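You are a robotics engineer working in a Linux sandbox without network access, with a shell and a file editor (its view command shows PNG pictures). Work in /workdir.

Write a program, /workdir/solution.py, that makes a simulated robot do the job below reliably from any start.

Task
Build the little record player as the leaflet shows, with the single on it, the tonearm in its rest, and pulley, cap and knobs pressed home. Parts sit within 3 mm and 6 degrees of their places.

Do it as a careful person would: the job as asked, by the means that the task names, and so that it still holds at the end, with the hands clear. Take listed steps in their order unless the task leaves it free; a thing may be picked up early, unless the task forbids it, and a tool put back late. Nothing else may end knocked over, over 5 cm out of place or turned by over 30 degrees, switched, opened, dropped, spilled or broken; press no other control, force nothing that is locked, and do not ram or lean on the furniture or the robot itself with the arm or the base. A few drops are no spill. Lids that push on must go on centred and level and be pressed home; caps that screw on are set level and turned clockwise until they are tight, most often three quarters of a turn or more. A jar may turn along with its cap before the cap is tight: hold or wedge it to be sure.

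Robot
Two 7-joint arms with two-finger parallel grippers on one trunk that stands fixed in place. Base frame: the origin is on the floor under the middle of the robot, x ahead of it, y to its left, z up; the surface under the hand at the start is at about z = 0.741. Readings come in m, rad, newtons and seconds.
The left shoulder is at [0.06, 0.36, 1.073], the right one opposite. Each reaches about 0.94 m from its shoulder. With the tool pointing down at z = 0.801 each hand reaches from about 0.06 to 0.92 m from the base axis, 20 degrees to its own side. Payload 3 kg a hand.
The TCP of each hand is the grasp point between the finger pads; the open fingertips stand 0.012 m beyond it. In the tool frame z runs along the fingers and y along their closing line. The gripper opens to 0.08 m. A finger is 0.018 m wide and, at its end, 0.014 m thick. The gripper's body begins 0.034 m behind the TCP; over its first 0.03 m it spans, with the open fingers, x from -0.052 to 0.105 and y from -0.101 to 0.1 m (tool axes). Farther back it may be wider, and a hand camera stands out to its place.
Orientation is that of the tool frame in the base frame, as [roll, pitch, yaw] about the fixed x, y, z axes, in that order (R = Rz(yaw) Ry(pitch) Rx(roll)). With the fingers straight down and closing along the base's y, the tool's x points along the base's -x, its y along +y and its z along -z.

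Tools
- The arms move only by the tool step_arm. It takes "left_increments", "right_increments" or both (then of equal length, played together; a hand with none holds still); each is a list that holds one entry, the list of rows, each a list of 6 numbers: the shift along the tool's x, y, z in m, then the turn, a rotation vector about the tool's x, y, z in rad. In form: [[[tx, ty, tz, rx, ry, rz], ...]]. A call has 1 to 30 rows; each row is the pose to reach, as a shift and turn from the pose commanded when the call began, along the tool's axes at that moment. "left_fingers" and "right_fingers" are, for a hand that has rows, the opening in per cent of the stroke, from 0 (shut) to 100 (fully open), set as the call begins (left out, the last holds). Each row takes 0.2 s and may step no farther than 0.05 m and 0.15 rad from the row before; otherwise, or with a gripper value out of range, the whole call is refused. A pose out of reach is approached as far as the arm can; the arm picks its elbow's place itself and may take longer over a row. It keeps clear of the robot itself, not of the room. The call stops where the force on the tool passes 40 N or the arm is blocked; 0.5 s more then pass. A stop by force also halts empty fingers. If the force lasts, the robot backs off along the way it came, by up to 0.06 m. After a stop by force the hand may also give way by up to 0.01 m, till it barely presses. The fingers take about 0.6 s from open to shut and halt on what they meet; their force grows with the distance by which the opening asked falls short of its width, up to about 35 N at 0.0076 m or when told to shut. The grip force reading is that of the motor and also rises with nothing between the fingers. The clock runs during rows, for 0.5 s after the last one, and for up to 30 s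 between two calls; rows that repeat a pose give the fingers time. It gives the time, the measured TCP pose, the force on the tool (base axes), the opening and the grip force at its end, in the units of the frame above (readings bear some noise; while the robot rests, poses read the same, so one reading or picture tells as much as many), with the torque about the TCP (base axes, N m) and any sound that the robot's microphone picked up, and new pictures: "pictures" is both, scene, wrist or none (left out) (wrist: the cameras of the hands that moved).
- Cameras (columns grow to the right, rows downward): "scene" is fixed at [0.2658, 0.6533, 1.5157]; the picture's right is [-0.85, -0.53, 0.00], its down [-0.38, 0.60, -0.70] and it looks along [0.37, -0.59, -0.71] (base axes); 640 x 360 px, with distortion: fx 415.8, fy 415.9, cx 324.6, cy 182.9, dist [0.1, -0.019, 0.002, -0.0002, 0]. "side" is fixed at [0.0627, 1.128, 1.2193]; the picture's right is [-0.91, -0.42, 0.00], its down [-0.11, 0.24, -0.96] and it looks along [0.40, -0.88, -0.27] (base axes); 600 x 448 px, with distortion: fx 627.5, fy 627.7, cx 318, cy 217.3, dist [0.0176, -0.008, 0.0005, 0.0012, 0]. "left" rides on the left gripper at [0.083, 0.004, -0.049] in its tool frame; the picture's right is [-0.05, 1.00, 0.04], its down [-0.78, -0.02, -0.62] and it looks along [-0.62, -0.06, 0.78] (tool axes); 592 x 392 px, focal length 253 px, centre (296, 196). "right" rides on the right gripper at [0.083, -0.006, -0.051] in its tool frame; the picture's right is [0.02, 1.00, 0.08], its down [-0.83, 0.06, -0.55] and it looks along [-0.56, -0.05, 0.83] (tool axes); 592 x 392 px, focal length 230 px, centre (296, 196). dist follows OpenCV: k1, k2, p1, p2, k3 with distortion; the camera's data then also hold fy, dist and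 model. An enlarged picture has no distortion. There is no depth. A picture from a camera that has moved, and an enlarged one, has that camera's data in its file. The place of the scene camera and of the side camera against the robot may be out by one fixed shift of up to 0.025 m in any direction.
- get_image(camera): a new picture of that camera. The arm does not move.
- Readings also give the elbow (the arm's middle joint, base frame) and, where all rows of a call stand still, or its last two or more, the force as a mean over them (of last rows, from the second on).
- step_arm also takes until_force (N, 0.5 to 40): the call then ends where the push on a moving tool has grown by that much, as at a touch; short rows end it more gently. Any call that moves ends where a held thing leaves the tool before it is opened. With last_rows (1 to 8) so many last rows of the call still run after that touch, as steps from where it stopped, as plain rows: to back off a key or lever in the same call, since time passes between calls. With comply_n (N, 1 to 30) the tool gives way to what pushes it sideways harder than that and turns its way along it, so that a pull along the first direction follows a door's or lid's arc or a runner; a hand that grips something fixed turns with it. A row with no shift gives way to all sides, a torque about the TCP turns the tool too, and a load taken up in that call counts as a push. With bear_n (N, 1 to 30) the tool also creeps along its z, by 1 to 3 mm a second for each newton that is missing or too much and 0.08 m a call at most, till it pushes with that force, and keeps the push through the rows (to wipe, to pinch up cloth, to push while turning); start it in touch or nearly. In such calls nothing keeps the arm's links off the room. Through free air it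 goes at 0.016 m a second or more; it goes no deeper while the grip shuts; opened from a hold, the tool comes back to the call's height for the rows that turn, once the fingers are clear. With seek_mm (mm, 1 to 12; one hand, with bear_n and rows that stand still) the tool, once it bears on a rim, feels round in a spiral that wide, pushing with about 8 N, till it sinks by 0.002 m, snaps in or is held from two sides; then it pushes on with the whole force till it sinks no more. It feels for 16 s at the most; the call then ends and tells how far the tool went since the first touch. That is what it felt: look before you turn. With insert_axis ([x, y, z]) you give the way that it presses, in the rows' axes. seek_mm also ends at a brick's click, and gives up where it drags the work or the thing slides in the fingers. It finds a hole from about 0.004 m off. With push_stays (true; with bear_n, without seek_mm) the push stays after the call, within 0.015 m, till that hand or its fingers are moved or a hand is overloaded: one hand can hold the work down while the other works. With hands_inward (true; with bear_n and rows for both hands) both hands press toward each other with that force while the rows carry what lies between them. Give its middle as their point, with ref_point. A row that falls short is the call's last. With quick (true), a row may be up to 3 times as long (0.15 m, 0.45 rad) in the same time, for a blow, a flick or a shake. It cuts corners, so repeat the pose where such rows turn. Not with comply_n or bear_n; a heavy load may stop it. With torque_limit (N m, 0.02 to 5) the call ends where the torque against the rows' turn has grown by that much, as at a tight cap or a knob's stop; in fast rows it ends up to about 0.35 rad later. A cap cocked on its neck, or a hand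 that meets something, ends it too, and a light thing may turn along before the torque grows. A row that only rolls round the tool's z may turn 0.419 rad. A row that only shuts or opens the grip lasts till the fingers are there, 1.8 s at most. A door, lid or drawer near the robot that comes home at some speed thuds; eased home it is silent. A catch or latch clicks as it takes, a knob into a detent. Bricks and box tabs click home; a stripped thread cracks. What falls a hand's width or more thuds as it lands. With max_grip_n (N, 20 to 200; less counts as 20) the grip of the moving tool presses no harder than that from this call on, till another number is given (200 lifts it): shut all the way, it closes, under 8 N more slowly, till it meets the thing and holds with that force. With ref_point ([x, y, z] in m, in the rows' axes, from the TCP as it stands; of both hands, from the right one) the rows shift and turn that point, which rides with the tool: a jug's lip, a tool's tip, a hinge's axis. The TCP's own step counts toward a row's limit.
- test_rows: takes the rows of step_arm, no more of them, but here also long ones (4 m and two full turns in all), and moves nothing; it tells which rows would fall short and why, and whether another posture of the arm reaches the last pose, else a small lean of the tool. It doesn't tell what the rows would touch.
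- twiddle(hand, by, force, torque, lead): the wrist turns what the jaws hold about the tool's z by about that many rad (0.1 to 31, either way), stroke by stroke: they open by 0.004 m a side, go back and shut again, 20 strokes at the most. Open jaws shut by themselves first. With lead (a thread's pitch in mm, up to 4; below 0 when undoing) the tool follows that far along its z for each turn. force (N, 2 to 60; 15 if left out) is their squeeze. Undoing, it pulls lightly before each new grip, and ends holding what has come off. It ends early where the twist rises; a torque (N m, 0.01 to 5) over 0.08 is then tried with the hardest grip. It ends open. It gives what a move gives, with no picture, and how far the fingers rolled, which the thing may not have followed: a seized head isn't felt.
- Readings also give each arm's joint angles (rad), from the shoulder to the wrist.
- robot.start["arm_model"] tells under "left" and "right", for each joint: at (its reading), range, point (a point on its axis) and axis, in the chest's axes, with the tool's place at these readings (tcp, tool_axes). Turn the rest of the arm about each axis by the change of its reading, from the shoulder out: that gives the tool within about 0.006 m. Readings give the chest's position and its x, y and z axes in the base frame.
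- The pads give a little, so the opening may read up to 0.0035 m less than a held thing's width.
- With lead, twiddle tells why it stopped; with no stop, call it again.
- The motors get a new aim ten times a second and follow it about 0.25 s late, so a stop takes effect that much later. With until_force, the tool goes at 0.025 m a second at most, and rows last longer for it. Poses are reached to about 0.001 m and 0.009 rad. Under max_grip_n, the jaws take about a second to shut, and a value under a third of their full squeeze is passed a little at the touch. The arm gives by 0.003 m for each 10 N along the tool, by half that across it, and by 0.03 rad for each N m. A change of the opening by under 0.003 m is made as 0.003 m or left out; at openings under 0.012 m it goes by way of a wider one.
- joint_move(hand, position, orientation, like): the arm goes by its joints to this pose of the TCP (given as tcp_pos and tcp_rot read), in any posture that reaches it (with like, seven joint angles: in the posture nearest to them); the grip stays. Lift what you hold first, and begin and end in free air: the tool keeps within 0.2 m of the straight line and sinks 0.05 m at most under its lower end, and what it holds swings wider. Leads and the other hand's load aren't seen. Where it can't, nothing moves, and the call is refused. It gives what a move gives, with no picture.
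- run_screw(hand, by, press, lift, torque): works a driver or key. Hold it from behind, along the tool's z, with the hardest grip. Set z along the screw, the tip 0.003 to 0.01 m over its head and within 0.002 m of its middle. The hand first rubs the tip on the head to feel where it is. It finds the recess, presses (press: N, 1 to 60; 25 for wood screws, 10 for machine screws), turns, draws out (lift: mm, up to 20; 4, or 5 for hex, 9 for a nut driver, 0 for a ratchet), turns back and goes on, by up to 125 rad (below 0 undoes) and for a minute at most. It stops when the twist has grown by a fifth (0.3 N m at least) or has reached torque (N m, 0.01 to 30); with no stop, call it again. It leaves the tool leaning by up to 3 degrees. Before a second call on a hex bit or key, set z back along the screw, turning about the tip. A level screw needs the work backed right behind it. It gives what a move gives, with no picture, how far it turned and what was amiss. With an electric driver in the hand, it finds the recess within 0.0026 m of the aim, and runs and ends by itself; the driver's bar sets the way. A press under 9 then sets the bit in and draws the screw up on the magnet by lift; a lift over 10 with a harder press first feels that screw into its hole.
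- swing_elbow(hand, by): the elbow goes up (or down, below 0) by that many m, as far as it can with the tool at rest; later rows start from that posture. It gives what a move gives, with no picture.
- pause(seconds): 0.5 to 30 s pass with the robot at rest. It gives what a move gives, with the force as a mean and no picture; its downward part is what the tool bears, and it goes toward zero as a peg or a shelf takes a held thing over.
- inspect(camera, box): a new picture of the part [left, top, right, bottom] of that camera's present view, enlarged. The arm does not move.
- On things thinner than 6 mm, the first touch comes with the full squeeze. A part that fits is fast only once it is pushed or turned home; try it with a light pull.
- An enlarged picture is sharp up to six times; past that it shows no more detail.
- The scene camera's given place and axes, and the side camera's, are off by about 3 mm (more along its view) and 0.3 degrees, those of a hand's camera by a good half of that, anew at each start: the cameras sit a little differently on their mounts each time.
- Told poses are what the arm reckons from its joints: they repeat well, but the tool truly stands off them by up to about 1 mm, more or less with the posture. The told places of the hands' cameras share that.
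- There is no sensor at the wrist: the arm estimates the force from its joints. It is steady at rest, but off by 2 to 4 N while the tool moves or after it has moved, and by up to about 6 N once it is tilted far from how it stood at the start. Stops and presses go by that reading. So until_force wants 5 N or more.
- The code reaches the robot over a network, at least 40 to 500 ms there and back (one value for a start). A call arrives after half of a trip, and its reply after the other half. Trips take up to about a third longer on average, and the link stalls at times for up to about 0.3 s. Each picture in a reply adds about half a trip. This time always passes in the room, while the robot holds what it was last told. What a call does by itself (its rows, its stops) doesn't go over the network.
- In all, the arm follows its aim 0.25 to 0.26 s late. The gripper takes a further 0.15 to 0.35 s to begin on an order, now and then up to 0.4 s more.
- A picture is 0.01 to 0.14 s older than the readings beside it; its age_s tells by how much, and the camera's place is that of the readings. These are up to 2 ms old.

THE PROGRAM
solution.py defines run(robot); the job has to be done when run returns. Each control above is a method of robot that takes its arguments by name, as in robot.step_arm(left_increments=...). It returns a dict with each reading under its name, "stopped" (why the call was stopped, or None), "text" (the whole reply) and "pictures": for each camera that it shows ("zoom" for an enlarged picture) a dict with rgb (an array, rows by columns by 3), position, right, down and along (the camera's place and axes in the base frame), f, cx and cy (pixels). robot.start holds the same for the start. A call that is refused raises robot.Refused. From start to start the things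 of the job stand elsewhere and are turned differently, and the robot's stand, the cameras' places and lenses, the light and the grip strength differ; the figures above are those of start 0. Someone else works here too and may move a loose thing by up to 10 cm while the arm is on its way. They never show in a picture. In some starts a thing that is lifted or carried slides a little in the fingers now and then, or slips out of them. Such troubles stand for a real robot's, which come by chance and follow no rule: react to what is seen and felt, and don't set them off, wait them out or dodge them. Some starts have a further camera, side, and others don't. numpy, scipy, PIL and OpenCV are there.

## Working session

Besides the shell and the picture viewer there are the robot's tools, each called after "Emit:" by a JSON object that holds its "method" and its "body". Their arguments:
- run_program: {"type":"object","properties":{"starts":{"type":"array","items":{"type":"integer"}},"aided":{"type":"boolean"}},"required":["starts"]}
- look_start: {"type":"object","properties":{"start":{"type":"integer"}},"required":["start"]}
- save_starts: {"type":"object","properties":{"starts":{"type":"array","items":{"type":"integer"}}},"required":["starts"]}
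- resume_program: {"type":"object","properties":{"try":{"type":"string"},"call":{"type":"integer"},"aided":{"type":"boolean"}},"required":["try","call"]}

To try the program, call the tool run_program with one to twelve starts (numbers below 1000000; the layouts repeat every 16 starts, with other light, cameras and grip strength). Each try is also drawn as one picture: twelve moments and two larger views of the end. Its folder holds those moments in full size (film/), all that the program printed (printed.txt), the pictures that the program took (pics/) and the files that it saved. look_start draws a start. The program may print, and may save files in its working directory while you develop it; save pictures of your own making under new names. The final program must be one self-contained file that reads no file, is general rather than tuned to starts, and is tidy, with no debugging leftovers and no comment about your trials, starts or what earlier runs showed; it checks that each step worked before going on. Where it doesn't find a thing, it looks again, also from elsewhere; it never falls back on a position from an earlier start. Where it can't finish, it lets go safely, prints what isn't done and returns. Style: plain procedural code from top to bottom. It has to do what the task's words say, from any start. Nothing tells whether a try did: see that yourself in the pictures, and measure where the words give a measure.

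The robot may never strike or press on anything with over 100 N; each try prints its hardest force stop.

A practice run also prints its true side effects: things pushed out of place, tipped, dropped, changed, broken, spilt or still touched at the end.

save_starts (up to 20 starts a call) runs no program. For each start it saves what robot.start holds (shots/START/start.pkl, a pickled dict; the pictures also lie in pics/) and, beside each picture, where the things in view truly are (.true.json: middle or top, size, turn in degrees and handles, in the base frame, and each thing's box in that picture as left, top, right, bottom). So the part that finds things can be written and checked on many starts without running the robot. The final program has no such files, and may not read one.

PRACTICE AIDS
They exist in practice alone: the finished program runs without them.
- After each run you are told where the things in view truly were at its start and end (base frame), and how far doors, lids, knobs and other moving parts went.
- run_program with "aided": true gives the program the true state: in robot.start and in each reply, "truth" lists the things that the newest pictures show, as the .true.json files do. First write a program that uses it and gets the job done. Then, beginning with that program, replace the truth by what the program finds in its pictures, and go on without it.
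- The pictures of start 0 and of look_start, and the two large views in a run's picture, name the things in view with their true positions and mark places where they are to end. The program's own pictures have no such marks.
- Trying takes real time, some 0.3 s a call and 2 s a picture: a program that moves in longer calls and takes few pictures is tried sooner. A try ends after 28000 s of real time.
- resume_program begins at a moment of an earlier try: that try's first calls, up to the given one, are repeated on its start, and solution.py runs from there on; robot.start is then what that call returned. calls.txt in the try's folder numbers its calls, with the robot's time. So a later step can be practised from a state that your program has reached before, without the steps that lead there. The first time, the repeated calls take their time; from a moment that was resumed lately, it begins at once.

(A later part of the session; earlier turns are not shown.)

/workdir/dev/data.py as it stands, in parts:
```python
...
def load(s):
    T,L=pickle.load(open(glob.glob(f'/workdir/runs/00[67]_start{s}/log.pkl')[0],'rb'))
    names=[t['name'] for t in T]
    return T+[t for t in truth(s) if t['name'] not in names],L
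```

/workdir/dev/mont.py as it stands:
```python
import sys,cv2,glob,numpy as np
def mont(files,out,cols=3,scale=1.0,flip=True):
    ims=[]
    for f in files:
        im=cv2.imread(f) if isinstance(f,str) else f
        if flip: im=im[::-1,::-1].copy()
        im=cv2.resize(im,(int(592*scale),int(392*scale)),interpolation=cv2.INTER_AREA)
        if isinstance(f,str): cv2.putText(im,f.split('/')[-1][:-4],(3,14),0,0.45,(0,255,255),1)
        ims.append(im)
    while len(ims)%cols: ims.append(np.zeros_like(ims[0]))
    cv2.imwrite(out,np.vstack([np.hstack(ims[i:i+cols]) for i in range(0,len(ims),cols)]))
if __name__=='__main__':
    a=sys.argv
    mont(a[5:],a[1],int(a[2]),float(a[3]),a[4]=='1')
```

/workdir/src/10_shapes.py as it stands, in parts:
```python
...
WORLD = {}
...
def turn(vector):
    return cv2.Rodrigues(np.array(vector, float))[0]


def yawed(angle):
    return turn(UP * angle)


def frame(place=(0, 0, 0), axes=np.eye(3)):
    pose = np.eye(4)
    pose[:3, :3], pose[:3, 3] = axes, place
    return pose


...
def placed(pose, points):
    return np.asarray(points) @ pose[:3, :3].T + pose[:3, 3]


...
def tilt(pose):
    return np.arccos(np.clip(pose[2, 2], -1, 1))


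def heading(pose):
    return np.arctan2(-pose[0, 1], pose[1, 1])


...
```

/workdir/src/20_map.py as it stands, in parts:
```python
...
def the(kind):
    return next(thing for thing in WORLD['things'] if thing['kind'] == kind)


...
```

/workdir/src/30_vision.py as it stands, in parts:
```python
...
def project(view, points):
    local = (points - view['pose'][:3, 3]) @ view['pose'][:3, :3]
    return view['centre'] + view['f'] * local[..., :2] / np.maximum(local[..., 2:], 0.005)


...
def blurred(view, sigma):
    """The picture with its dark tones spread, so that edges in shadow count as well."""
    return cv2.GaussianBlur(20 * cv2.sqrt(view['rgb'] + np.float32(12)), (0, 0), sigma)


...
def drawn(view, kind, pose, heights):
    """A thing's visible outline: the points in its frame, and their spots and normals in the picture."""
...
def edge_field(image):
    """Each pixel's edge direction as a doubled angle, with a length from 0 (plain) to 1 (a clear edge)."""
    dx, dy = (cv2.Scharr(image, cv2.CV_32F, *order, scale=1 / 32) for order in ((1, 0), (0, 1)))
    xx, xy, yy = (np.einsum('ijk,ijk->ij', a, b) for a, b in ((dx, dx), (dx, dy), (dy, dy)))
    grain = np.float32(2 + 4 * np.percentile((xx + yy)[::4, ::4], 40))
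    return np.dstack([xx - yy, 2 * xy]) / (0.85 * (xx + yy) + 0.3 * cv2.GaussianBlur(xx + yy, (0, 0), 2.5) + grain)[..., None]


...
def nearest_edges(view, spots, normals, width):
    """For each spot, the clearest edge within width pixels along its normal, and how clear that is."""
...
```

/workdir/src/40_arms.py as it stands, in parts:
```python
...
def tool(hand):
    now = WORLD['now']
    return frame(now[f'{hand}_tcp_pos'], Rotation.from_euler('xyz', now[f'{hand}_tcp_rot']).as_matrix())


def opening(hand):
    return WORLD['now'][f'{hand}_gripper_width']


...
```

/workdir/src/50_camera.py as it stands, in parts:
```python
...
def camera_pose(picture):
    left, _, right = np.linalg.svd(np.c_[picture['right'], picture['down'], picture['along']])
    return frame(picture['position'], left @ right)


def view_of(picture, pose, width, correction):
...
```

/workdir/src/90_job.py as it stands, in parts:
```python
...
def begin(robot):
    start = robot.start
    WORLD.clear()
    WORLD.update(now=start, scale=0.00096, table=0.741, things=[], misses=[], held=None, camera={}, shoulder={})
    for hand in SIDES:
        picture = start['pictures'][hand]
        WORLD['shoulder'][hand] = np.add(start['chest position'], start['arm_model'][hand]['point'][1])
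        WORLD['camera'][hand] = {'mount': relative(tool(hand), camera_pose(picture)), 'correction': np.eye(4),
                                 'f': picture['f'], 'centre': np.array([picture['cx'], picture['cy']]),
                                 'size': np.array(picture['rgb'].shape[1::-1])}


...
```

```bash
cd /workdir; sed -n '1,215p' runs/009_start4/log.txt | grep -v "^#[0-9]* t[0-9]*    mv" | cut -c1-220; echo ......; sed -n '119,132p;184,209p' runs/009_start4/log.txt | cut -c1-330
```

```text
#5 t9 plinth <674.7 2.8 796.7 y-91 t0.0> 0.633
#8 t23 MISS left goal <588.7 47.9 1003.2 y-30 t162.8> at <590.9 48.7 1001.1 y-30 t162.7> spare 0.0983 [0.34, 0.162, 0.192, 2.155, -0.072, 0.525, 0.058]
#10 t26 calib left 1.2 -0.25 <671.4 1.5 796.0 y-91 t0.1> 0.681
#12 t29 calib left 1.2 0.3 <670.2 0.6 797.8 y-91 t0.2> 0.731
#14 t36 calib left -1.2 -0.25 <670.3 3.7 797.3 y-91 t0.1> 0.655
#16 t40 calib left -2.4 0.3 <672.6 3.5 798.0 y-91 t0.2> 0.747
#18 t43 calib left -2.4 0.75 <673.0 3.9 798.4 y-91 t0.3> 0.735
#18 t43 calibrated left [1.3 1.3 0.4 -1.7 -1.9 1.7] worst 2.8 <671.1 2.4 798.8 y-91 t0.0> 0.957
#23 t58 calib right 0 -0.3 <671.8 2.8 799.5 y-91 t0.4> 0.72
#25 t62 calib right 1.2 -0.25 <671.6 1.9 800.6 y-91 t0.3> 0.727
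#27 t65 calib right 1.2 0.3 <672.4 1.6 800.4 y-91 t0.5> 0.772
#29 t71 calib right -1.2 -0.25 <671.1 1.9 800.1 y-91 t0.2> 0.706
#31 t75 calib right -2.4 0.3 <670.2 1.5 800.4 y-91 t0.2> 0.765
#33 t78 calib right -2.4 0.75 <669.9 1.7 799.6 y-91 t0.2> 0.754
#33 t78 calibrated right [-0.6 -0.7 -0.1 1.7 -0.4 3.9] worst 3.62 <671.4 1.8 798.8 y-91 t0.0> 0.96
#40 t101 board <627.8 -3.3 754.6 y-91 t0.0> 0.542
#66 t147 leads platter [0.43 0.64 0.16 0.18 0.32 0.24]
#71 t159 identify <679.3 324.1 764.5 y88 t0.7> plat0.82 plat0.81 TRUEERR [-0.7 0.1 1.5] tilt 0
#71 t159 leads single [0.33 0.27 0.15 0.27 0.56 0.77]
#76 t171 identify <677.4 -281.3 791.5 y0 t0.5> sing0.72 sing0.55 TRUEERR [-0.6 -1.3 1.5] tilt 0
#76 t171 leads tonearm [0.43 0.4 0.42 0.58 0.46 0.47]
#80 t188 identify <511.8 -36.3 779.0 y179 t0.1> tone0.70 tone0.69 TRUEERR [-1.1 0.7 4] tilt 0
#80 t188 blob 2.82 <485.8 -19.3 766.6 y-0 t0.0>
#84 t195 identify <485.2 -17.9 763.6 y0 t1.8> idle0.59 idle0.54 idle0.52 ring0.33 ring0.32 TRUEERR [-0.8 0.1 3.6] tilt 0
#84 t195 blob 2.79 <630.1 -172.4 766.6 y-0 t0.0>
#88 t203 identify <629.0 -174.7 765.1 y0 t1.2> weig0.80 weig0.80 weig0.79 pull0.34 knob0.33 TRUEERR [-1 -0.7 3.1] tilt 0
#88 t203 blob 2.73 <512.8 187.7 766.6 y-0 t0.0>
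#93 t217 identify <511.1 186.9 763.9 y0 t0.9> adap0.61 adap0.40 adap0.34 weig0.22 weig0.22 TRUEERR [-0.9 -0.1 1.9] tilt 0
#93 t217 blob 2.52 <548.8 204.2 766.6 y-0 t0.0>
#97 t225 identify <548.4 205.5 761.6 y-180 t0.9> ring0.88 ring0.88 ring0.85 knob0.40 cap0.28 TRUEERR [-0.6 -0.5 2.6] tilt 0
#97 t225 blob 2.52 <557.2 -308.8 766.6 y-0 t0.0>
#102 t238 identify <553.1 -308.4 766.0 y0 t0.7> cap0.62 cap0.46 cap0.43 pull0.19 weig0.15 TRUEERR [-0.9 -0.4 3] tilt 0
#102 t238 blob 2.48 <496.3 -163.3 766.6 y-0 t0.0>
#106 t245 identify <494.4 -159.9 766.3 y0 t1.4> knob0.50 knob0.39 cap0.36 knob0.35 cap0.33 TRUEERR [-0.6 0.1 3.3] tilt 0
#106 t245 blob 2.44 <607.6 -385.4 766.6 y-0 t0.0>
#110 t255 identify <608.3 -385.4 766.3 y-0 t0.8> knob0.62 cap0.41 knob0.41 pull0.37 knob0.34 TRUEERR [-0.7 -0.4 3.3] tilt 0
#110 t255 blob 2.38 <458.2 -167.8 757.0 y-0 t0.0>
#114 t264 identify <457.1 -171.8 768.2 y-51 t0.9> rest0.64 rest0.64 rest0.60 weig0.17 weig0.17 TRUEERR [-0.9 -0.8 3.2] tilt 0
#114 t264 blob 2.38 <568.9 300.1 766.6 y-0 t0.0>
#119 t277 identify <567.6 301.4 764.5 y-16 t89.9> pull0.57 pull0.47 pull0.46 knob0.25 weig0.25 TRUEERR [-1.4 0.4 2.5] tilt 90
#119 t277 blob 2.33 <569.2 -211.3 766.6 y-0 t0.0>
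#124 t292 identify <558.2 -219.2 772.6 y-180 t0.5> pill0.55 pill0.55 pill0.55 idle0.21 idle0.15 TRUEERR [-0.8 -0.2 2.6] tilt 0
#124 t292 missing []
#129 t306 identify <548.4 205.5 761.5 y-180 t1.1> ring0.83 ring0.83 ring0.82 TRUEERR [-0.6 -0.5 2.5] tilt 0
#129 t306 == ring aside 207 above -41.1 angle 1.1
#129 t306 grip ring 3.39 left <548.5 205.5 783.0 y-60 t178.9> 0.037
#131 t310 before grip 0.867 [0.11 1.06 -0.08] TRUEERR [-0.5 0.5 2.4] tilt 0
#141 t328 identify <548.5 205.6 761.3 y180 t2.3> ring0.81 ring0.81 ring0.79 TRUEERR [-0.5 -0.4 2.3] tilt 0
#141 t328 == ring aside 207 above -41.4 angle 2.3
#141 t328 grip ring 3.45 left <548.8 205.6 782.6 y-45 t177.7> 0.037
#143 t332 before grip 0.875 [0.04 0.49 -0.01] TRUEERR [-0.5 0.1 2.3] tilt 0
#153 t351 identify <548.8 205.2 761.5 y-180 t0.8> ring0.83 ring0.83 ring0.79 TRUEERR [-0.2 -0.8 2.5] tilt 0
#153 t351 == ring aside 206 above -41.1 angle 0.774
#153 t351 grip ring 3.39 left <548.8 205.3 783.3 y-75 t179.2> 0.037
#155 t358 before grip 0.805 [0.09 1.41 -0.11] TRUEERR [-0.1 0.6 2.4] tilt 0
#165 t377 identify <548.4 205.7 762.0 y-180 t1.3> ring0.80 ring0.80 ring0.79 TRUEERR [-0.6 -0.3 3] tilt 0
#165 t377 == ring aside 207 above -40.6 angle 1.29
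#165 t377 grip ring 3.42 left <548.6 205.8 782.8 y-30 t178.7> 0.037
#167 t380 before grip 0.847 [-0.46 0.62 -0.11] TRUEERR [-1.1 0.3 2.9] tilt 0
#177 t398 identify <548.4 205.4 761.3 y-180 t3.6> ring0.73 ring0.72 ring0.72 TRUEERR [-0.6 -0.6 2.3] tilt 0
#177 t398 == ring aside 207 above -41.3 angle 3.6
#177 t398 grip ring 3.52 left <549.0 205.4 781.6 y-90 t176.4> 0.037
#179 t403 before grip 0.706 [0.66 1.24 -0.04] TRUEERR [0 0.7 2.3] tilt 0
#189 t423 identify <548.3 205.6 761.2 y-180 t0.6> ring0.90 ring0.90 ring0.87 TRUEERR [-0.7 -0.4 2.2] tilt 0
#189 t423 == ring aside 207 above -41.4 angle 0.569
#189 t423 grip ring 3.44 left <548.4 205.6 770.4 y-0 t179.4> 0.037
#191 t426 before grip 0.901 [0.13 0.01 -0.09] TRUEERR [-0.5 -0.4 2.2] tilt 0
#195 t432 held [0.92 0.05 0.18 0.22 0.88 0.21 0.14] change [-0.48 -1.31 0.22] [-0.18 -0.28 0] TRUEERR [-0.1 0.3 0.9] tilt 0
#197 t435 held [0.79 0.02 0.08 0.14 0.72 0.22 0.07] change [-0.23 0.27 0.14] [0.02 -0.08 0] TRUEERR [0.2 -0.5 0.9] tilt 0
#197 t435 destination 0.24 <671.7 40.8 812.3 y-1 t179.7> True
#199 t438 held [0.79 0.19 0.14 0.16 0.76 0.76 0.03] change [-1.04 0.47 -0.45] [-0.08 0.11 -0] TRUEERR [0.3 0.1 1.2] tilt 0
#199 t438 destination 0.237 <670.7 40.3 811.8 y-1 t179.7> True
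#200 t438 plinth 0.683 [-0.31 0.08 0.27] 0.0478
#203 t448 down to [0.58 0.1 1.13]
#210 t459 identify <670.9 40.8 804.5 y-180 t0.9> ring0.87 ring0.87 ring0.77 TRUEERR [-1.1 0.8 2.5] tilt 0
#210 t459 == ring aside 1.13 above 1.55 angle 0.871
#214 t465 identify <568.6 304.5 764.4 y-15 t90.0> pull0.59 pull0.49 pull0.49 TRUEERR [-1.4 -0.5 2.4] tilt 90
#214 t465 == pulley aside 397 above -46.7 angle 90
#214 t465 grip pulley 13.7 left <570.4 304.0 774.8 y-15 t143.3> 0.0274
......
#129 t306 == ring aside 207 above -41.1 angle 1.1
#129 t306 grip ring 3.39 left <548.5 205.5 783.0 y-60 t178.9> 0.037
#130 t310    mv l <549.0 206.1 817.2 y-60 t179.3> err [0.48 0.57 0.4] F [-0.9 -0.2 2.5] w80.0 g0
#131 t310 before grip 0.867 [0.11 1.06 -0.08] TRUEERR [-0.5 0.5 2.4] tilt 0
#132 t312    mv l <548.7 207.0 806.9 y-60 t178.8> err [0.08 0.41 -0.98] F [-1.4 0.3 1.3] w54.8 g0
#133 t315    mv l <548.0 205.7 783.3 y-60 t178.7> err [-0.62 -0.89 0.42] F [-0.8 2.2 1.9] w36.8 g0
#134 t317    mv l <548.1 205.8 783.4 y-60 t178.7> err [0.1 0.1 0.1] F [-0.9 2.2 2] w0.0 g0
#135 t319    mv l <548.1 205.8 783.3 y-60 t178.7> err [0 0 -0.1] F [-0.9 2.2 1.9] w17.0 g0
#136 t320    mv l <548.7 206.5 823.4 y-60 t178.7> err [0.17 0.54 0.11] F [-0.3 1.1 -2.2] w17.0 g0
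#137 t324    mv l <574.8 267.1 870.1 y-0 t172.7> err [0.04 -0.26 -0.23] F [-1.5 -0.9 -0.3] w17.0 g0
#138 t326    mv l <574.7 267.0 870.1 y-0 t172.7> err [-0.1 -0.1 0] F [-1.6 -0.9 -0.3] w80.0 g0
#140 t328    mv l <574.8 138.0 870.2 y-0 t172.7> err [0.04 0.64 -0.13] F [-2.2 1.5 0.1] w80.0 g0
#141 t328 identify <548.5 205.6 761.3 y180 t2.3> ring0.81 ring0.81 ring0.79 TRUEERR [-0.5 -0.4 2.3] tilt 0
#141 t328 == ring aside 207 above -41.4 angle 2.3
#189 t423 == ring aside 207 above -41.4 angle 0.569
#189 t423 grip ring 3.44 left <548.4 205.6 770.4 y-0 t179.4> 0.037
#190 t426    mv l <547.7 205.3 803.8 y0 t179.3> err [-0.73 -0.28 -0.44] F [-0.8 -0.1 1.7] w80.0 g0
#191 t426 before grip 0.901 [0.13 0.01 -0.09] TRUEERR [-0.5 -0.4 2.2] tilt 0
#192 t428    mv l <548.9 206.3 795.0 y0 t179.2> err [0.35 0.7 -0.31] F [-2.5 0.4 1.6] w56.0 g0
#193 t430    mv l <548.7 205.0 770.4 y-0 t179.5> err [0.15 -0.6 0.09] F [-2.4 0.4 2.1] w36.8 g0
#194 t432    mv l <548.7 205.1 770.4 y-0 t179.5> err [0 0.1 0] F [-2.3 0.4 2.1] w21.6 g27
#195 t432 held [0.92 0.05 0.18 0.22 0.88 0.21 0.14] change [-0.48 -1.31 0.22] [-0.18 -0.28 0] TRUEERR [-0.1 0.3 0.9] tilt 0
#196 t435    mv l <548.7 205.1 795.5 y-0 t179.5> err [0 0 0.1] F [-1 -0.1 -1.8] w21.6 g27
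#197 t435 held [0.79 0.02 0.08 0.14 0.72 0.22 0.07] change [-0.23 0.27 0.14] [0.02 -0.08 0] TRUEERR [0.2 -0.5 0.9] tilt 0
#197 t435 destination 0.24 <671.7 40.8 812.3 y-1 t179.7> True
#198 t438    mv l <670.8 40.2 864.4 y-1 t179.5> err [-0.93 -0.55 0.12] F [-2.4 0.7 0.2] w21.6 g27
#199 t438 held [0.79 0.19 0.14 0.16 0.76 0.76 0.03] change [-1.04 0.47 -0.45] [-0.08 0.11 -0] TRUEERR [0.3 0.1 1.2] tilt 0
#199 t438 destination 0.237 <670.7 40.3 811.8 y-1 t179.7> True
#200 t438 plinth 0.683 [-0.31 0.08 0.27] 0.0478
#201 t441    mv l <670.9 41.2 852.9 y-2 t179.6> err [0.58 0.8 -0.2] F [-2.6 1.5 1.3] w21.6 g26
#202 t443    mv l <671.2 40.7 846.9 y-2 t179.5> err [0.88 0.3 0.8] F [-1 1.5 1.4] w21.6 g27
#203 t448    mv l <670.9 40.5 813.2 y-1 t179.5> err [0.58 0.1 1.13] F [0.9 0.9 3.6] w21.6 g26
#203 t448 down to [0.58 0.1 1.13]
#204 t449    mv l <670.8 40.4 813.1 y-1 t179.6> err [-0.1 -0.1 -0.1] F [-3 -0.1 1.6] w30.8 g0
#205 t451    mv l <669.9 39.9 851.9 y-1 t179.6> err [-0.9 -0.63 -1.2] F [-0.3 -0.2 -2] w30.8 g0
#206 t454    mv l <734.1 64.9 912.6 y-45 t172.6> err [-0.01 0.15 -0.34] F [-1.7 0.3 -1.6] w30.8 g0
#207 t456    mv l <734.1 64.9 912.7 y-45 t172.5> err [0 0 0.1] F [-1.7 0.2 -1.5] w79.8 g0
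#209 t459    mv l <642.1 -28.1 913.9 y-45 t172.7> err [-0.08 -0.92 0.96] F [0.2 0.8 -0.7] w79.8 g0
#210 t459 identify <670.9 40.8 804.5 y-180 t0.9> ring0.87 ring0.87 ring0.77 TRUEERR [-1.1 0.8 2.5] tilt 0
#210 t459 == ring aside 1.13 above 1.55 angle 0.871
```

```bash
cd /workdir; sed -n '213,277p' runs/009_start4/log.txt | cut -c1-300; python - <<'E'
import json
for t in json.load(open('/workdir/shots/4/pics/000_scene.true.json')) if isinstance(json.load(open('/workdir/shots/4/pics/000_scene.true.json')),list) else json.load(open('/workdir/shots/4/pics/000_scene.true.json')).get('things'):
    print(t.get('name'), t.get('centre'), t.get('size'))
E
```

```text
#214 t465 == pulley aside 397 above -46.7 angle 90
#214 t465 grip pulley 13.7 left <570.4 304.0 774.8 y-15 t143.3> 0.0274
#215 t479    mv l <569.8 303.8 814.2 y-15 t143.3> err [-0.64 -0.23 0.29] F [-1 1 0.4] w79.8 g0
#216 t479 before grip 0.675 [1.27 -0.2 -0.02] TRUEERR [-0.1 -0.7 2.4] tilt 90
#217 t481    mv l <572.1 303.7 799.4 y-16 t143.5> err [0.39 -0.13 -0.37] F [0.3 0.2 0.1] w55.6 g0
#218 t483    mv l <571.6 303.9 774.9 y-15 t142.9> err [-0.11 0.07 0.13] F [-1.2 0.2 2.5] w27.6 g0
#219 t485    mv l <571.6 303.9 775.0 y-15 t143.0> err [0 0 0.1] F [-1.2 0.2 2.5] w12.2 g25
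#220 t485 held [0.75 0.06 -0.01 0.02 0.69 -0.03 0.03] change [-0.06 -0.35 0.25] [-0.35 0.08 0.46] TRUEERR [0.7 0 2.1] tilt 90
#221 t488    mv l <571.4 304.0 800.0 y-15 t143.0> err [-0.2 0.1 0] F [-0.4 0 -0.5] w12.2 g25
#222 t488 held [0.67 0.06 0.08 0.07 0.6 0.02 0.09] change [-0.03 -0.14 0.21] [0.08 -0.23 -0.1] TRUEERR [0.4 0 1.9] tilt 90
#222 t488 destination 10.5 <658.5 102.9 812.2 y-90 t134.2> False
#223 t494    mv l <656.3 111.5 832.3 y-87 t137.5> err [-2.2 8.63 1.11] F [-0.9 0.9 -1.4] w12.2 g25
#224 t496    mv l <658.4 103.4 831.1 y-90 t134.3> err [-0.1 0.53 -0.09] F [-1.9 2.2 -2.1] w12.2 g25
#225 t496 held [0.73 0.09 0.29 0.08 0.66 -0.03 0.23] change [-0.4 0.26 -0.07] [0.01 -0.38 -0.01] TRUEERR [-0.9 1.4 1.1] tilt 7
#225 t496 destination 9.5 <658.2 103.1 811.8 y-90 t134.2> False
#226 t499    mv l <658.1 102.4 813.3 y-90 t134.3> err [-0.14 -0.7 1.48] F [-1 1 2.5] w12.2 g25 stopped in row 7 (left hand): the force on the tool changed by as much as was asked; the commanded pose now lies on the row's line, as far along as the tool got
#227 t500    mv l <658.0 102.4 813.3 y-90 t134.3> err [-0.1 0 0] F [-1.4 0.9 2.4] w21.2 g0
#228 t502    mv l <658.2 117.6 847.3 y-90 t134.3> err [0.25 0.88 0.04] F [-0.4 1.6 -0.5] w21.2 g0
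#229 t506    mv l <684.3 152.1 919.2 y0 t172.4> err [0.19 -0.18 0.01] F [-2 0.1 -0.1] w21.2 g0
#230 t508    mv l <684.2 152.1 919.2 y-0 t172.4> err [-0.1 0 0] F [-2 0.1 -0.1] w79.6 g0
#232 t511    mv l <684.7 22.4 919.6 y0 t172.7> err [0.59 0.12 0.41] F [-1.4 0.3 1.6] w79.6 g0
#233 t511 identify <657.7 91.5 808.8 y0 t1.9> pull0.69 pull0.52 pull0.50 TRUEERR [-0.3 -0.5 1.8] tilt 0
#233 t511 == pulley aside 167 above -2.32 angle 1.93
#233 t511 grip pulley 2.1 right <658.1 91.9 823.9 y105 t178.1> 0.0274
#234 t518    mv l <425.0 559.9 1093.0 y29 t179.8> err [-3.58 -1.46 0.2] F [0.3 -0.4 1.2] w79.6 g0
#235 t524    mv r <667.8 55.2 872.4 y99 t178.2> err [9.75 -36.7 9.4] F [0.1 0.2 -0.5] w80.0 g0
#236 t525    mv r <658.3 92.5 863.5 y105 t178.1> err [0.25 0.58 0.5] F [1.1 0.3 0] w80.0 g0
#237 t525 before grip 0.731 [0.54 -0.34 0.01] TRUEERR [0.3 -0.8 1.8] tilt 0
#238 t528    mv r <658.0 91.9 848.5 y105 t178.0> err [-0.59 0.33 -0.39] F [-0.9 0.7 0.1] w32.0 g0
#239 t530    mv r <659.1 91.9 824.1 y105 t178.0> err [0.51 0.33 0.21] F [0.1 0.9 -0.6] w27.0 g0
#240 t532    mv r <659.1 91.9 824.1 y105 t178.0> err [0 0 0] F [-0.7 0.4 -0.2] w11.8 g26
#241 t532 held [0.98 0.15 0.28 0.14 0.72 0.95 0.27] change [0.68 -0.49 -1.14] [1.18 -0.73 -0] TRUEERR [-0 -1.3 2.9] tilt 0
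#242 t534    mv r <659.1 91.3 849.1 y105 t178.0> err [0 -0.6 -0] F [0 -0.5 -0.6] w11.8 g26
#243 t534 held [0.97 0.94 0.25 0.15 0.92 0.21 0.27] change [-0.1 0.23 0.18] [0.04 -0.14 -0] TRUEERR [0.7 -0.9 2.7] tilt 0
#243 t534 destination 0.213 <742.3 -51.2 825.5 y104 t178.5> True
#244 t538    mv r <743.0 -51.3 850.6 y104 t178.5> err [0.68 -0.1 0.58] F [-1.1 0.7 -0.7] w11.8 g26
#245 t538 held [0.94 0.27 0.29 0.18 0.78 0.91 0.24] change [0.04 0.13 -0.23] [-0.07 0.22 0] TRUEERR [0.6 -1.5 2.5] tilt 0
#245 t538 destination 0.191 <742.4 -51.2 825.2 y104 t178.6> True
#246 t538 plinth 0.617 [-0 0.34 1.69] -0.127
#247 t540    mv r <741.5 -50.6 840.7 y104 t178.5> err [-0.82 0.41 0.22] F [0.4 0.1 0.1] w11.8 g26
#248 t542    mv r <742.3 -51.0 832.9 y104 t178.5> err [-0.02 0.01 -0.58] F [-0.9 0.6 0.1] w11.6 g26
#249 t544    mv r <742.3 -50.9 828.9 y104 t178.5> err [-0.02 0.11 1.98] F [-3.4 -0.3 2.7] w11.6 g26
#249 t544 down to [-0.02 0.11 1.98]
#250 t545    mv r <742.4 -51.3 826.6 y104 t178.5> err [0.1 -0.4 -2.3] F [0.1 0.7 -1.2] w20.6 g0
#251 t547    mv r <743.1 -51.1 867.4 y104 t178.5> err [0.27 -0.09 0.81] F [-0.7 0.9 -1] w20.6 g0
#252 t552    mv r <733.2 8.2 943.4 y-0 t172.8> err [-0.27 0.44 0.2] F [0.3 0.4 -0.9] w20.6 g0
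#253 t554    mv r <733.3 8.1 943.4 y-0 t172.8> err [0.1 -0.1 0] F [0.3 0.4 -0.9] w79.6 g0
#255 t556    mv r <732.9 -122.9 942.4 y-0 t173.1> err [-0.57 -0.66 -0.8] F [-0.3 0.6 -0.6] w79.6 g0
#256 t556 identify <739.8 -51.1 814.9 y0 t0.4> pull0.83 pull0.63 pull0.62 TRUEERR [-1.2 -0.1 1.9] tilt 0
#256 t556 == pulley aside 2.27 above 2.09 angle 0.4
#257 t559    mv r <738.9 -50.0 885.7 y0 t179.8> err [-0.89 1 -0.28] F [0.2 0.7 -1.2] w79.6 g0
#258 t563    mv r <739.0 -50.3 886.0 y0 t179.9> err [0.1 -0.3 0.3] F [0.2 1.1 -0.8] w0.0 g0
#259 t565    mv r <739.8 -51.2 840.3 y0 t179.9> err [0.01 -0.2 0.32] F [-0.6 0.7 -1.3] w0.0 g0
#260 t569    mv r <740.7 -50.3 832.9 y0 t179.9> err [0.91 0.7 21.9] F [-2.1 -0.8 4] w0.0 g0 heard: snap stopped in row 20 (right hand): the force on the tool changed by as much as was asked; the commanded pose now lies on the row's line, as far along as the tool got
#260 t569 pressed [0.91 0.7 -3.08]
#261 t571    mv r <739.9 -50.5 882.5 y0 t179.9> err [-0.8 -0.2 -0.4] F [0 -0.4 -1.4] w0.0 g0
#262 t573    mv r <732.0 8.4 944.0 y-0 t172.8> err [0.49 -0.31 0.69] F [-0.9 0.6 -1.1] w0.0 g0
#263 t575    mv r <732.1 8.2 943.9 y-0 t172.9> err [0.1 -0.2 -0.1] F [-1.1 0.9 -0.9] w80.0 g0
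#265 t578    mv r <731.4 -121.8 942.6 y-0 t173.1> err [-0.11 -0.51 -0.71] F [-0.4 0.5 -1] w80.0 g0
#266 t578 identify <739.4 -51.0 814.1 y0 t0.3> pull0.81 pull0.63 pull0.61 TRUEERR [-1.6 -0 3.1] tilt 0
#266 t578 == pulley aside 2.68 above 1.38 angle 0.281
#267 t582    mv r <476.4 -88.5 892.6 y0 t172.9> err [-0.46 -0.38 0.52] F [-0.7 0.7 -0.9] w80.0 g0
#269 t584    mv r <477.4 41.3 891.1 y-0 t173.2> err [0.54 -0.58 -0.98] F [0.5 1 -0.6] w80.0 g0
#270 t584 identify <484.5 -18.1 762.9 y0 t1.2> idle0.83 idle0.72 idle0.72 TRUEERR [-1.5 -0.1 2.9] tilt 0
#270 t584 == idler aside 255 above -50.4 angle 1.21
record player plinth [0.671, 0.002, 0.803] [0.275, 0.209, 0.094]
idler wheel [0.486, -0.018, 0.76] [0.028, 0.028, 0.009]
white bearing ring [0.549, 0.206, 0.759] [0.023, 0.022, 0.008]
spoked platter [0.68, 0.324, 0.763] [0.161, 0.161, 0.015]
yellow single adaptor [0.512, 0.187, 0.762] [0.036, 0.036, 0.012]
vinyl single [0.678, -0.28, 0.79] [0.166, 0.166, 0.002]
arm pillar [0.559, -0.219, 0.77] [0.021, 0.02, 0.028]
red arm rest [0.458, -0.171, 0.765] [0.017, 0.011, 0.038]
tonearm [0.509, 0.017, 0.778] [0.028, 0.188, 0.023]
brass counterweight [0.63, -0.174, 0.762] [0.017, 0.016, 0.013]
motor pulley [0.569, 0.301, 0.762] [0.013, 0.013, 0.018]
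steel pivot cap [0.554, -0.308, 0.763] [0.015, 0.015, 0.015]
cream knob [0.495, -0.16, 0.763] [0.021, 0.021, 0.015]
cream knob [0.609, -0.385, 0.763] [0.021, 0.021, 0.015]
record player project board [0.627, -0.005, 0.77] [0.779, 0.313, 0.048]
```

```bash
cd /workdir; sed -n '366,396p;462,502p' runs/009_start4/log.txt | cut -c1-260; cat dev/off.py dev/data.py dev/t_id.py dev/par.sh
```

```text
#347 t720 == single aside 321 above -31.5 angle 0.553
#347 t720 rim holds 2.72 <617.0 -217.6 793.8 y-46 t168.5> <738.9 -343.9 793.8 y134 t168.5>
#348 t727    mv r <743.7 -349.0 853.2 y134 t168.5> err [-0.04 -0.06 -0.57] F [0.5 0.5 0] w79.6 g0
#349 t729    mv r <743.6 -348.9 853.1 y134 t168.5> err [-0.1 0.1 -0.1] F [0.2 0.8 0] w61.6 g0
#350 t735    mv l <668.2 -63.1 891.3 y-35 t170.0> err [56 149 37.5] F [-3.2 0.1 1.4] w80.0 g0
#351 t738    mv l <611.4 -212.3 853.0 y-46 t168.8> err [-0.78 0.23 -0.77] F [-1.8 0.4 0] w80.0 g0
#352 t741    mv l <611.5 -213.4 854.2 y-46 t168.8> err [0.1 -1.1 1.2] F [-1.8 1.4 -0.7] w59.0 g0
#353 t744    mv l <613.0 -212.4 794.1 y-46 t168.8> err [0.82 0.13 0.33] F [-0.8 -0.3 2.5] w59.0 g0
#353 t744    mv r <743.5 -348.8 793.3 y134 t168.5> err [-0.24 0.14 -0.47] F [0.6 0.7 -0.2] w61.6 g0
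#354 t746    mv l <616.3 -217.4 792.5 y-46 t168.8> err [-0.74 0.17 -1.27] F [-1.6 0.9 0.7] w59.0 g0
#354 t746    mv r <739.0 -344.3 794.7 y134 t168.5> err [0.12 -0.4 0.93] F [0.4 0.1 0.3] w61.6 g0
#355 t748    mv l <618.0 -218.9 792.8 y-46 t168.8> err [-0.04 0.3 0.3] F [-2.8 1.4 0.4] w59.0 g0
#355 t748    mv r <737.3 -343.0 794.3 y134 t168.5> err [0.04 -0.5 -0.4] F [1.3 -0.6 0.3] w61.8 g0
#356 t752    mv l <618.5 -218.4 874.9 y-46 t168.8> err [0.5 0.5 0.58] F [-3.8 4 -1.8] w59.0 g0
#356 t752    mv r <737.7 -342.8 876.3 y134 t168.5> err [0.4 0.2 0.48] F [1.3 -1 -0.9] w58.8 g0
#357 t758    mv l <611.7 103.3 872.8 y-46 t168.9> err [-0.45 0.49 -2.1] F [-5.6 1.5 0.4] w59.2 g0
#357 t758    mv r <731.1 -21.4 875.9 y134 t168.5> err [-0.25 0.19 -0.4] F [2.5 -3.3 -0.1] w59.0 g0
#358 t762    mv l <613.0 102.8 824.9 y-46 t168.8> err [1.3 -0.5 1.1] F [-4.7 2.2 2.4] w59.2 g0
#358 t762    mv r <731.5 -21.5 828.0 y134 t168.5> err [0.4 -0.1 1.1] F [3.4 -3 1.4] w59.0 g0
#359 t764    mv l <607.9 108.4 824.9 y-46 t168.8> err [1.15 -0.88 0] F [-1.3 -0.4 0.5] w59.0 g0
#359 t764    mv r <736.8 -27.6 827.0 y134 t168.4> err [-0.95 0.38 -1] F [0.4 2.4 0] w58.8 g0
#360 t766    mv l <607.2 108.8 884.8 y-46 t168.8> err [-0.7 0.4 -0.1] F [-3.3 1.2 0.9] w59.0 g0
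#360 t766    mv r <737.0 -27.8 887.0 y134 t168.4> err [0.2 -0.2 0] F [0 0 -0.6] w58.8 g0
#361 t772    mv r <483.8 -534.9 1067.0 y-10 t178.5> err [55.2 26.5 -25.8] F [0.7 -0.1 -1.6] w58.8 g0
#362 t773    mv r <428.7 -560.9 1093.4 y-29 t179.7> err [0.12 0.46 0.6] F [0.1 1 -0.3] w58.8 g0
#363 t776    mv l <724.2 72.9 972.4 y-45 t172.8> err [-0.54 -0.48 0.36] F [-2 0.2 -0.8] w59.0 g0
#364 t777    mv l <724.8 73.7 972.2 y-45 t172.9> err [0.6 0.8 -0.2] F [-2 -0.5 -0.6] w80.0 g0
#366 t780    mv l <632.6 -18.4 972.3 y-45 t172.5> err [-0.21 0.14 0.26] F [-2 0.2 0] w80.0 g0
#367 t780 identify <672.0 41.2 823.5 y-91 t0.8> sing0.79 sing0.79 TRUEERR [0 0.2 1.5] tilt 0
#367 t780 == single aside 0.838 above 0.361 angle 0.777
#368 t786    mv l <426.8 560.6 1092.8 y29 t179.5> err [-1.78 -0.76 0] F [-0.4 -1.5 -0.6] w80.0 g0
#426 t898 == tonearm aside 229 above -56.4 angle 89.8
#426 t898 grip tonearm 2.97 right <511.7 -36.2 795.0 y89 t178.6> 0.0327
#427 t904    mv r <511.7 -35.7 830.9 y89 t178.7> err [-0.05 0.52 -0.62] F [0.1 0.6 -0.7] w79.8 g0
#428 t904 before grip 0.613 [0.99 -2.05 0.03] TRUEERR [-0.1 -1.3 2.6] tilt 0
#429 t906    mv r <513.1 -38.8 819.8 y88 t178.7> err [0.36 -0.53 -0.23] F [-0.4 0.6 0.1] w55.6 g0
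#430 t908    mv r <512.8 -38.4 795.5 y89 t178.7> err [0.06 -0.13 0.47] F [0.7 0.9 -0.4] w32.8 g0
#431 t910    mv r <512.5 -38.1 795.6 y89 t178.4> err [-0.3 0.3 0.1] F [0.9 0 -0.8] w0.0 g34
#432 t912    mv r <512.5 -38.1 795.6 y89 t178.4> err [0 0 0] F [0.9 0 -0.7] w17.0 g0
#433 t914    mv r <512.4 -37.8 835.8 y89 t178.4> err [0.24 -0.13 0.21] F [-0.2 0.9 0] w17.0 g0
#434 t918    mv r <527.5 -54.7 929.4 y-0 t172.7> err [0.42 -0.1 -0.25] F [0.3 -0.2 0] w17.0 g0
#435 t920    mv r <527.5 -54.7 929.3 y0 t172.7> err [0 0 -0.1] F [0.2 -0.2 0.1] w80.0 g0
#437 t922    mv r <526.4 75.9 930.2 y-0 t172.4> err [-0.68 0.5 0.55] F [0.4 0.4 0.2] w80.0 g0
#438 t922 identify <511.7 -36.4 778.8 y179 t1.9> tone0.67 tone0.65 TRUEERR [-1 0.7 2.5] tilt 0
#438 t922 == tonearm aside 229 above -56.4 angle 89.8
#438 t922 grip tonearm 4.99 right <511.5 -36.2 793.6 y89 t178.1> 0.0327
#439 t929    mv r <511.9 -36.3 830.0 y89 t178.1> err [0.39 -0.05 -0.17] F [-0.5 0.4 0.3] w80.0 g0
#440 t929 before grip 0.595 [1.15 -1.81 0.07] TRUEERR [-0.2 -1.1 2.6] tilt 0
#441 t931    mv r <512.8 -38.2 818.3 y89 t178.1> err [0.14 -0.15 -0.41] F [0.4 0.9 0.3] w55.2 g0
#442 t933    mv r <512.9 -38.1 793.8 y89 t178.1> err [0.24 -0.05 0.09] F [0.2 0.2 0.1] w32.4 g0
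#443 t935    mv r <512.9 -38.1 794.0 y89 t178.1> err [0 0 0.2] F [0.3 0.4 0.2] w17.2 g26
#444 t935 held [0.07 -0.01 -0.02 -0.01 0.02 -0.03 0] change [-0.11 -0.08 -0.47] [-0.26 0.25 -0.47] TRUEERR [13.5 2 5.8] tilt 4
#445 t938    mv r <513.1 -38.4 818.6 y89 t178.1> err [0.2 -0.3 -0.4] F [-0.3 -0.4 -1] w17.2 g27
#446 t938 held [0.07 -0.01 -0.02 -0.03 0.03 -0.02 -0] change [-0.86 -0.41 0.76] [-0.05 -0.12 -0.36] TRUEERR [13.8 2.5 4.8] tilt 4
#447 t940    mv r <513.0 -38.3 818.5 y89 t178.1> err [-0.1 0.1 -0.1] F [-0.3 -0.3 -0.7] w26.4 g0
#448 t941    mv r <512.8 -37.6 858.7 y89 t178.1> err [0.34 0.31 0.21] F [0.1 0.3 0.1] w26.4 g0
#449 t946    mv r <526.0 -53.9 954.4 y0 t172.9> err [-0.58 -0.11 0.39] F [0.1 0.4 0.3] w26.4 g0
#450 t948    mv r <526.1 -54.0 954.3 y0 t172.8> err [0.1 -0.1 -0.1] F [0.1 0.4 0.4] w80.0 g0
#452 t950    mv r <527.0 76.9 954.0 y-0 t172.7> err [0.42 0.69 -0.01] F [0.3 -0.5 -0.8] w80.0 g0
#453 t950 identify <543.8 -69.1 810.0 y178 t6.9> tone0.22 tone0.19 TRUEERR [49.7 -27.9 36.1] tilt 5
#454 t957    mv r <546.4 78.2 954.2 y135 t172.6> err [0.11 -0.33 0.19] F [-0.1 1.2 0] w80.0 g0
#456 t960    mv r <454.7 -14.3 952.7 y135 t172.5> err [0.34 -0.9 -1.31] F [-0.1 -0.1 -0.2] w80.0 g0
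#457 t960 identify <479.3 -72.3 796.1 y-178 t4.9> tone0.19 tone0.17 TRUEERR [-19 -31.4 19.4] tilt 5
#458 t967    mv r <450.7 -60.2 1016.1 y-8 t172.4> err [1.98 11.8 -15.2] F [0 0.5 -0.9] w80.0 g0
#459 t969    mv r <448.5 -72.6 1031.3 y-45 t172.6> err [-0.22 -0.57 0.02] F [0 1.1 0] w80.0 g0
#461 t972    mv r <540.8 19.9 1030.0 y-45 t172.7> err [0.15 0.01 -1.28] F [-0.3 -0.3 -0.6] w80.0 g0
#462 t972 leads tonearm [0.6]
#463 t978    mv r <509.7 75.4 924.7 y0 t172.4> err [-0.8 0.81 1.19] F [0.6 0.2 -0.1] w80.0 g0
#465 t980    mv r <510.4 -55.7 922.8 y-0 t172.7> err [-0.1 -0.29 -0.71] F [-0.5 0.2 -0.8] w80.0 g0
#466 t980 identify <511.3 -36.0 780.3 y-163 t4.5> tone0.69 tone0.67 TRUEERR [-1.3 1.2 4] tilt 5
#466 t980 == tonearm aside 230 above -54.9 angle 71.4
#466 t980 grip tonearm 3.01 right <511.0 -35.5 795.7 y107 t175.5> 0.0327
"""offline helpers: load src pieces, make views from logged data"""
import glob,sys,pickle,time
import numpy as np
for f in sorted(glob.glob('/workdir/src/[0-9]*.py')): exec(compile(open(f).read(),f,'exec'))
from data import load
from mont import mont
NAMES={'record player plinth':'plinth','idler wheel':'idler','white bearing ring':'ring','spoked platter':'platter','yellow single adaptor':'adaptor','vinyl single':'single','arm pillar':'pillar','red arm rest':'rest','tonearm':'tonearm','brass counterweight':'weight','motor pulley':'pulley','steel pivot cap':'cap','cream knob':'knob','record player leaflet':'leaflet','record player project board':'board'}
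def mk(l):
    tag,hand,(t,R),pic,width=l[:5]
    v=view_of(pic,frame(t,R),width,np.eye(4)); v['tag']=tag; v['hand']=hand
    return v
def setup(T):
    sc=T[0]['size'][0]/290*0.5+[t for t in T if 'board' in t['name']][0]['size'][0]/820*0.5
    out=[]
    for t in T:
        k=NAMES.get(t['name'])
        if k in(None,'leaflet'): continue
        c=np.array(t['centre']); R=yawed(np.radians(t['yaw']))
        if k=='plinth': c[2]=t['foot_top_z'][0]+46*sc
        if k=='board': c[2]=t['foot_top_z'][0]+10*sc; WORLD['table']=t['foot_top_z'][0]
        if k=='tonearm': c=c+R@np.array([-6,56.5,-3])*sc
        out.append({'kind':k,'pose':frame(c,R),'t':t})
    WORLD['scale']=sc; WORLD['things']=[]
    return out
def overlay(v,items,heights=None,z=1):
    im=cv2.resize(v['rgb'][...,::-1].copy(),None,fx=z,fy=z,interpolation=cv2.INTER_CUBIC)
    cs,_=cv2.findContours(255-v['open'],cv2.RETR_LIST,cv2.CHAIN_APPROX_SIMPLE); cv2.drawContours(im,[c*z for c in cs],-1,(255,128,0),1)
    for k,p in items:
        _,sp,n,_=drawn(v,k,p,heights)
        if len(sp)<2: continue
        g=(sample(v['edges'],sp)*np.c_[n[:,0]**2-n[:,1]**2,2*n[:,0]*n[:,1]]).sum(1)
        for a,b in zip(sp,g): cv2.circle(im,tuple((((a+.5)*z-.5)*16).astype(int)),13,(0,255,0) if b>0.4 else (0,0,255),-1,cv2.LINE_AA,4)
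    return im
import pickle,glob,json
def truth(s):
    T=[]
    for f in glob.glob(f'/workdir/shots/{s%16}/pics/*.true.json'):
        for t in json.load(open(f))['things']:
            if 'size' in t and not any(t['name']==u['name'] and abs(t['centre'][0]-u['centre'][0])+abs(t['centre'][1]-u['centre'][1])<0.01 for u in T): T.append(t)
    return T
def load(s):
    T,L=pickle.load(open(glob.glob(f'/workdir/runs/00[67]_start{s}/log.pkl')[0],'rb'))
    names=[t['name'] for t in T]
    return T+[t for t in truth(s) if t['name'] not in names],L
from off import *
SMALL=('ring','pulley','idler','adaptor','rest','pillar','cap','weight','knob')
EITHER=('ring','pillar','weight')
def attitudes(kind):
    if kind=='rest':
        return [yawed(a)@turn(t) for t,n,sp in(((0,0,0),12,np.pi),((np.pi/2,0,0),24,2*np.pi),((0,np.pi/2,0),24,2*np.pi)) for a in circling(n,sp)]
    return [yawed(a)@turn([0,t,0]) for t,n in((0,1),(0.35,8),(0.72,16),(np.pi/2,24),(np.pi,1)) for a in circling(n)]
def identify(V,spot):
    G=[(k,frame(spot,R)) for k in SMALL for R in attitudes(k)]; cell=0.0007; half=0.021; n=round(half/cell)
    maps=[sweep(v,G,half,cell) for v in V]; best=np.zeros(len(G)); where=np.zeros((len(G),3))
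    for dz in np.arange(-0.016,0.018,0.0015):
        sc=0
        for v,(a,b) in zip(V,maps):
            ray=spot-v['pose'][:3,3]
            sc=sc+np.roll(a/np.maximum(b,0.6),np.rint(dz*ray[:2]/ray[2]/cell).astype(int),(1,2))/len(V)
        f=sc.reshape(len(G),-1); i,j=np.unravel_index(f.argmax(1),sc.shape[1:]); up=f.max(1)>best
        where[up]=np.c_[(i-n)*cell,(j-n)*cell,np.full(len(G),dz)][up]; best=np.maximum(best,f.max(1))
    out=[]
    for k in SMALL:
        idx=sorted([i for i in range(len(G)) if G[i][0]==k],key=lambda i:-best[i])[:2]
        for i in idx:
            p=fit(k,shifted(G[i][1],where[i]),V,0.002,(.004,.004,.004,.2,.2,.2))
            out.append((agreement(k,p,V),k,p,best[i]))
    return sorted(out,key=lambda o:-o[0])
rng=np.random.default_rng(0)
for s in map(int,sys.argv[1:]):
    T,L=load(s); TT=setup(T); o=[]; t0=time.time()
    for t in TT:
        if t['kind'] not in SMALL: continue
        c=t['pose'][:3,3]; V=[mk(l) for l in L if l[0]==t['t']['name']]
        V=sorted(V,key=lambda v:np.linalg.norm(project(v,c)-[296,196]))[:2]
        if not V: continue
        r=identify(V,np.r_[c[:2]+rng.uniform(-.007,.007,2),WORLD['table']+0.017])
        a=[x for x in r if x[1]==t['kind']]; b=[x for x in r if x[1]!=t['kind']][0]
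        e=np.linalg.norm(a[0][2][:3,3]-c)*1000; dt=np.degrees(tilt(a[0][2]))-t['t']['tilt']
        o.append('%s%s %d(%d)/%s%d(%d)%s%s'%('!!' if b[0]>a[0][0] else '',t['kind'][:4],a[0][0]*100,a[0][3]*100,b[1][:2],b[0]*100,max(x[3] for x in r if x[1]!=t['kind'])*100,' e%.0f'%e if e>4 else '',' t%.0f'%dt if abs(dt)>3 else '')+('[%d]'%(a[1][0]*100) if t['kind']=='pulley' else ''))
    print(s,' '.join(o),round(time.time()-t0),flush=True)
#!/bin/bash
export OMP_NUM_THREADS=1 OPENBLAS_NUM_THREADS=1
(python $1 97 98 99 100 101 102 103 > /tmp/a.txt 2>&1 &  python $1 104 105 106 107 108 109 110 111 > /tmp/b.txt 2>&1; wait); cat /tmp/a.txt /tmp/b.txt
```

```bash
cd /workdir; ls runs/009_start4/pics | head -40; cat runs/009_start4/pics/$(ls runs/009_start4/pics | grep json | grep -v true | sed -n 8p); echo; sed -n 1,45p runs/009_start4/calls.txt | cut -c1-150
```

```text
000_left.json
000_left.png
000_right.json
000_right.png
000_scene.json
000_scene.png
000_side.json
000_side.png
004_zoom.json
004_zoom.png
006_zoom.json
006_zoom.png
014_zoom.json
014_zoom.png
016_zoom.json
016_zoom.png
019_zoom.json
019_zoom.png
021_zoom.json
021_zoom.png
024_zoom.json
024_zoom.png
031_zoom.json
031_zoom.png
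033_zoom.json
033_zoom.png
036_zoom.json
036_zoom.png
039_zoom.json
039_zoom.png
041_zoom.json
041_zoom.png
044_zoom.json
044_zoom.png
050_zoom.json
050_zoom.png
054_zoom.json
054_zoom.png
058_zoom.json
058_zoom.png
{"position": [0.6513, -0.0158, 1.0948], "right": [-0.635, 0.771, 0.0494], "down": [0.742, 0.5909, 0.3169], "along": [0.2151, 0.2378, -0.9472], "f": 310.4, "cx": 320.8, "cy": 269.6, "age_s": 0.046}
1 3.7 s step_arm
2 6.0 s step_arm
3 6.3 s inspect
4 8.8 s step_arm
5 9.1 s inspect
6 12.3 s step_arm
7 18.0 s step_arm
8 22.9 s step_arm
9 26.4 s step_arm
10 26.7 s inspect
11 29.4 s step_arm
12 29.8 s inspect
13 35.7 s step_arm
14 36.0 s inspect
15 39.7 s step_arm
16 40.1 s inspect
17 42.6 s step_arm
18 42.9 s inspect
19 44.5 s step_arm
20 50.1 s step_arm
21 52.9 s step_arm
22 57.8 s step_arm
23 58.2 s inspect
24 62.1 s step_arm
25 62.4 s inspect
26 64.9 s step_arm
27 65.3 s inspect
28 71.2 s step_arm
29 71.6 s inspect
30 75.4 s step_arm
31 75.7 s inspect
32 78.1 s step_arm
33 78.4 s inspect
34 84.4 s step_arm
35 87.2 s step_arm
36 91.6 s step_arm
37 91.9 s inspect
38 96.5 s step_arm
39 100.8 s step_arm
40 101.1 s inspect
41 106.9 s step_arm
42 109.2 s step_arm
43 109.5 s inspect
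44 112.0 s step_arm
45 112.3 s inspect
```

```bash
cd /workdir; cat > dev/rep.py <<'E'
"""replay helpers for a run folder"""
from off import *
import json,os
def log(*a): pass
def dev_draw(*a): pass
def dev_error(*a): return ''
def records(run):
    out=[]
    with open(glob.glob(f'/workdir/runs/{run}*/views.pkl')[0],'rb') as f:
        while True:
            try: out.append(pickle.load(f))
            except EOFError: break
    return out
def thaw(v):
    v=dict(v); v['rgb']=cv2.imdecode(v['rgb'],1); v['open']=cv2.imdecode(v['open'],0); v['edges']=edge_field(blurred(v,1.0)); return v
def enter(r):
    WORLD.update({k:r[k] for k in('scale','table','things','camera','shoulder')}); WORLD.update(misses=[],held=None)
    WORLD['now']={}
    for h,p in r['tools'].items():
        WORLD['now'][h+'_tcp_pos']=p[:3,3]; WORLD['now'][h+'_tcp_rot']=Rotation.from_matrix(p[:3,:3]).as_euler('xyz'); WORLD['now'][h+'_gripper_width']=0.08
    return [thaw(v) for v in r['views']]
def fmt(x):
    if isinstance(x, np.ndarray) and x.shape == (4, 4):
        return '<%.1f %.1f %.1f y%.1f t%.1f>' % (*(x[:3, 3] * 1000), np.degrees(heading(x)), np.degrees(tilt(x)))
    if isinstance(x, np.ndarray): return '[' + ' '.join('%.3g' % round(v, 2) for v in x.ravel()) + ']'
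    if isinstance(x, (float, np.floating)): return '%.4g' % round(x, 4)
    return str(x)
def P(*a): print(*map(fmt,a),flush=True)
E
cat > dev/t_cal.py <<'E'
from rep import *
R=records('009'); enter(R[0]); pl=the('plinth')['pose']
fs=sorted(f for f in glob.glob('runs/009_start4/pics/*_zoom.json') if 'true' not in f)
def pic(f,hand):
    p=json.load(open(f)); p['rgb']=cv2.imread(f[:-4]+'png')[...,::-1].copy()
    return {**view_of(p,camera_pose(p)@np.linalg.inv(WORLD['camera'][hand]['mount']),0.08,np.eye(4)),'hand':hand}
s0=WORLD['scale']
for hand,idx in(('left',range(0,7)),('right',range(7,13))):
  V=[pic(fs[i],hand) for i in idx]
  for sf in(1e-6,0.02):
    x=np.zeros(12)
    def un(x): return pl@frame(x[:3],yawed(x[3])), s0*(1+x[4]), frame(x[5:8],turn(x[8:11])), 1+x[11]
    for width in(6,4,3,2,2):
        pose,WORLD['scale'],c,k=un(x); M=[]
        for v in V:
            w={**v,'pose':v['pose']@c,'f':v['f']*k}
            pts,sp,n,_=drawn(w,'plinth',pose,None); found,clear=nearest_edges(w,sp,n,width); M.append((v,pts/WORLD['scale'],found,n*np.sqrt(clear)[:,None]))
        def err(x):
            pose,s,c,k=un(x)
            return np.r_[np.concatenate([((project({**v,'pose':v['pose']@c,'f':v['f']*k},placed(pose,s*p))-f)*n).sum(1) for v,p,f,n in M])/(0.25*width),np.repeat(np.r_[x[5:8]/0.0015,x[8:11]/0.003,x[11]/sf]*0.3,100)]
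        r=least_squares(err,x,x_scale=0.001,loss='cauchy'); x=r.x
    P(hand,sf,un(x)[0],un(x)[1]*1000,x[5:]*1000,r.cost,len(r.fun))
E
python dev/t_cal.py
```

```text
left 0 <671.2 2.4 798.7 y-91.1 t0.0> 0.947 [1.04 1.78 3.7 2.35 -1.25 0.83 -0] 2937 7265
left 0.02 <671.2 2.4 798.7 y-91.1 t0.0> 0.9473 [1.11 1.77 3.96 2.21 -1.49 0.99 -1.52] 2919 7265
right 0 <671.3 1.8 798.8 y-91.4 t0.0> 0.9603 [-0.78 -0.4 -0.08 2.61 -0.43 6.12 0] 1803 6038
right 0.02 <671.3 1.8 798.7 y-91.4 t0.0> 0.9552 [-0.8 -0.75 -0.08 2.9 -0.3 6.56 6.3] 1798 6037
```

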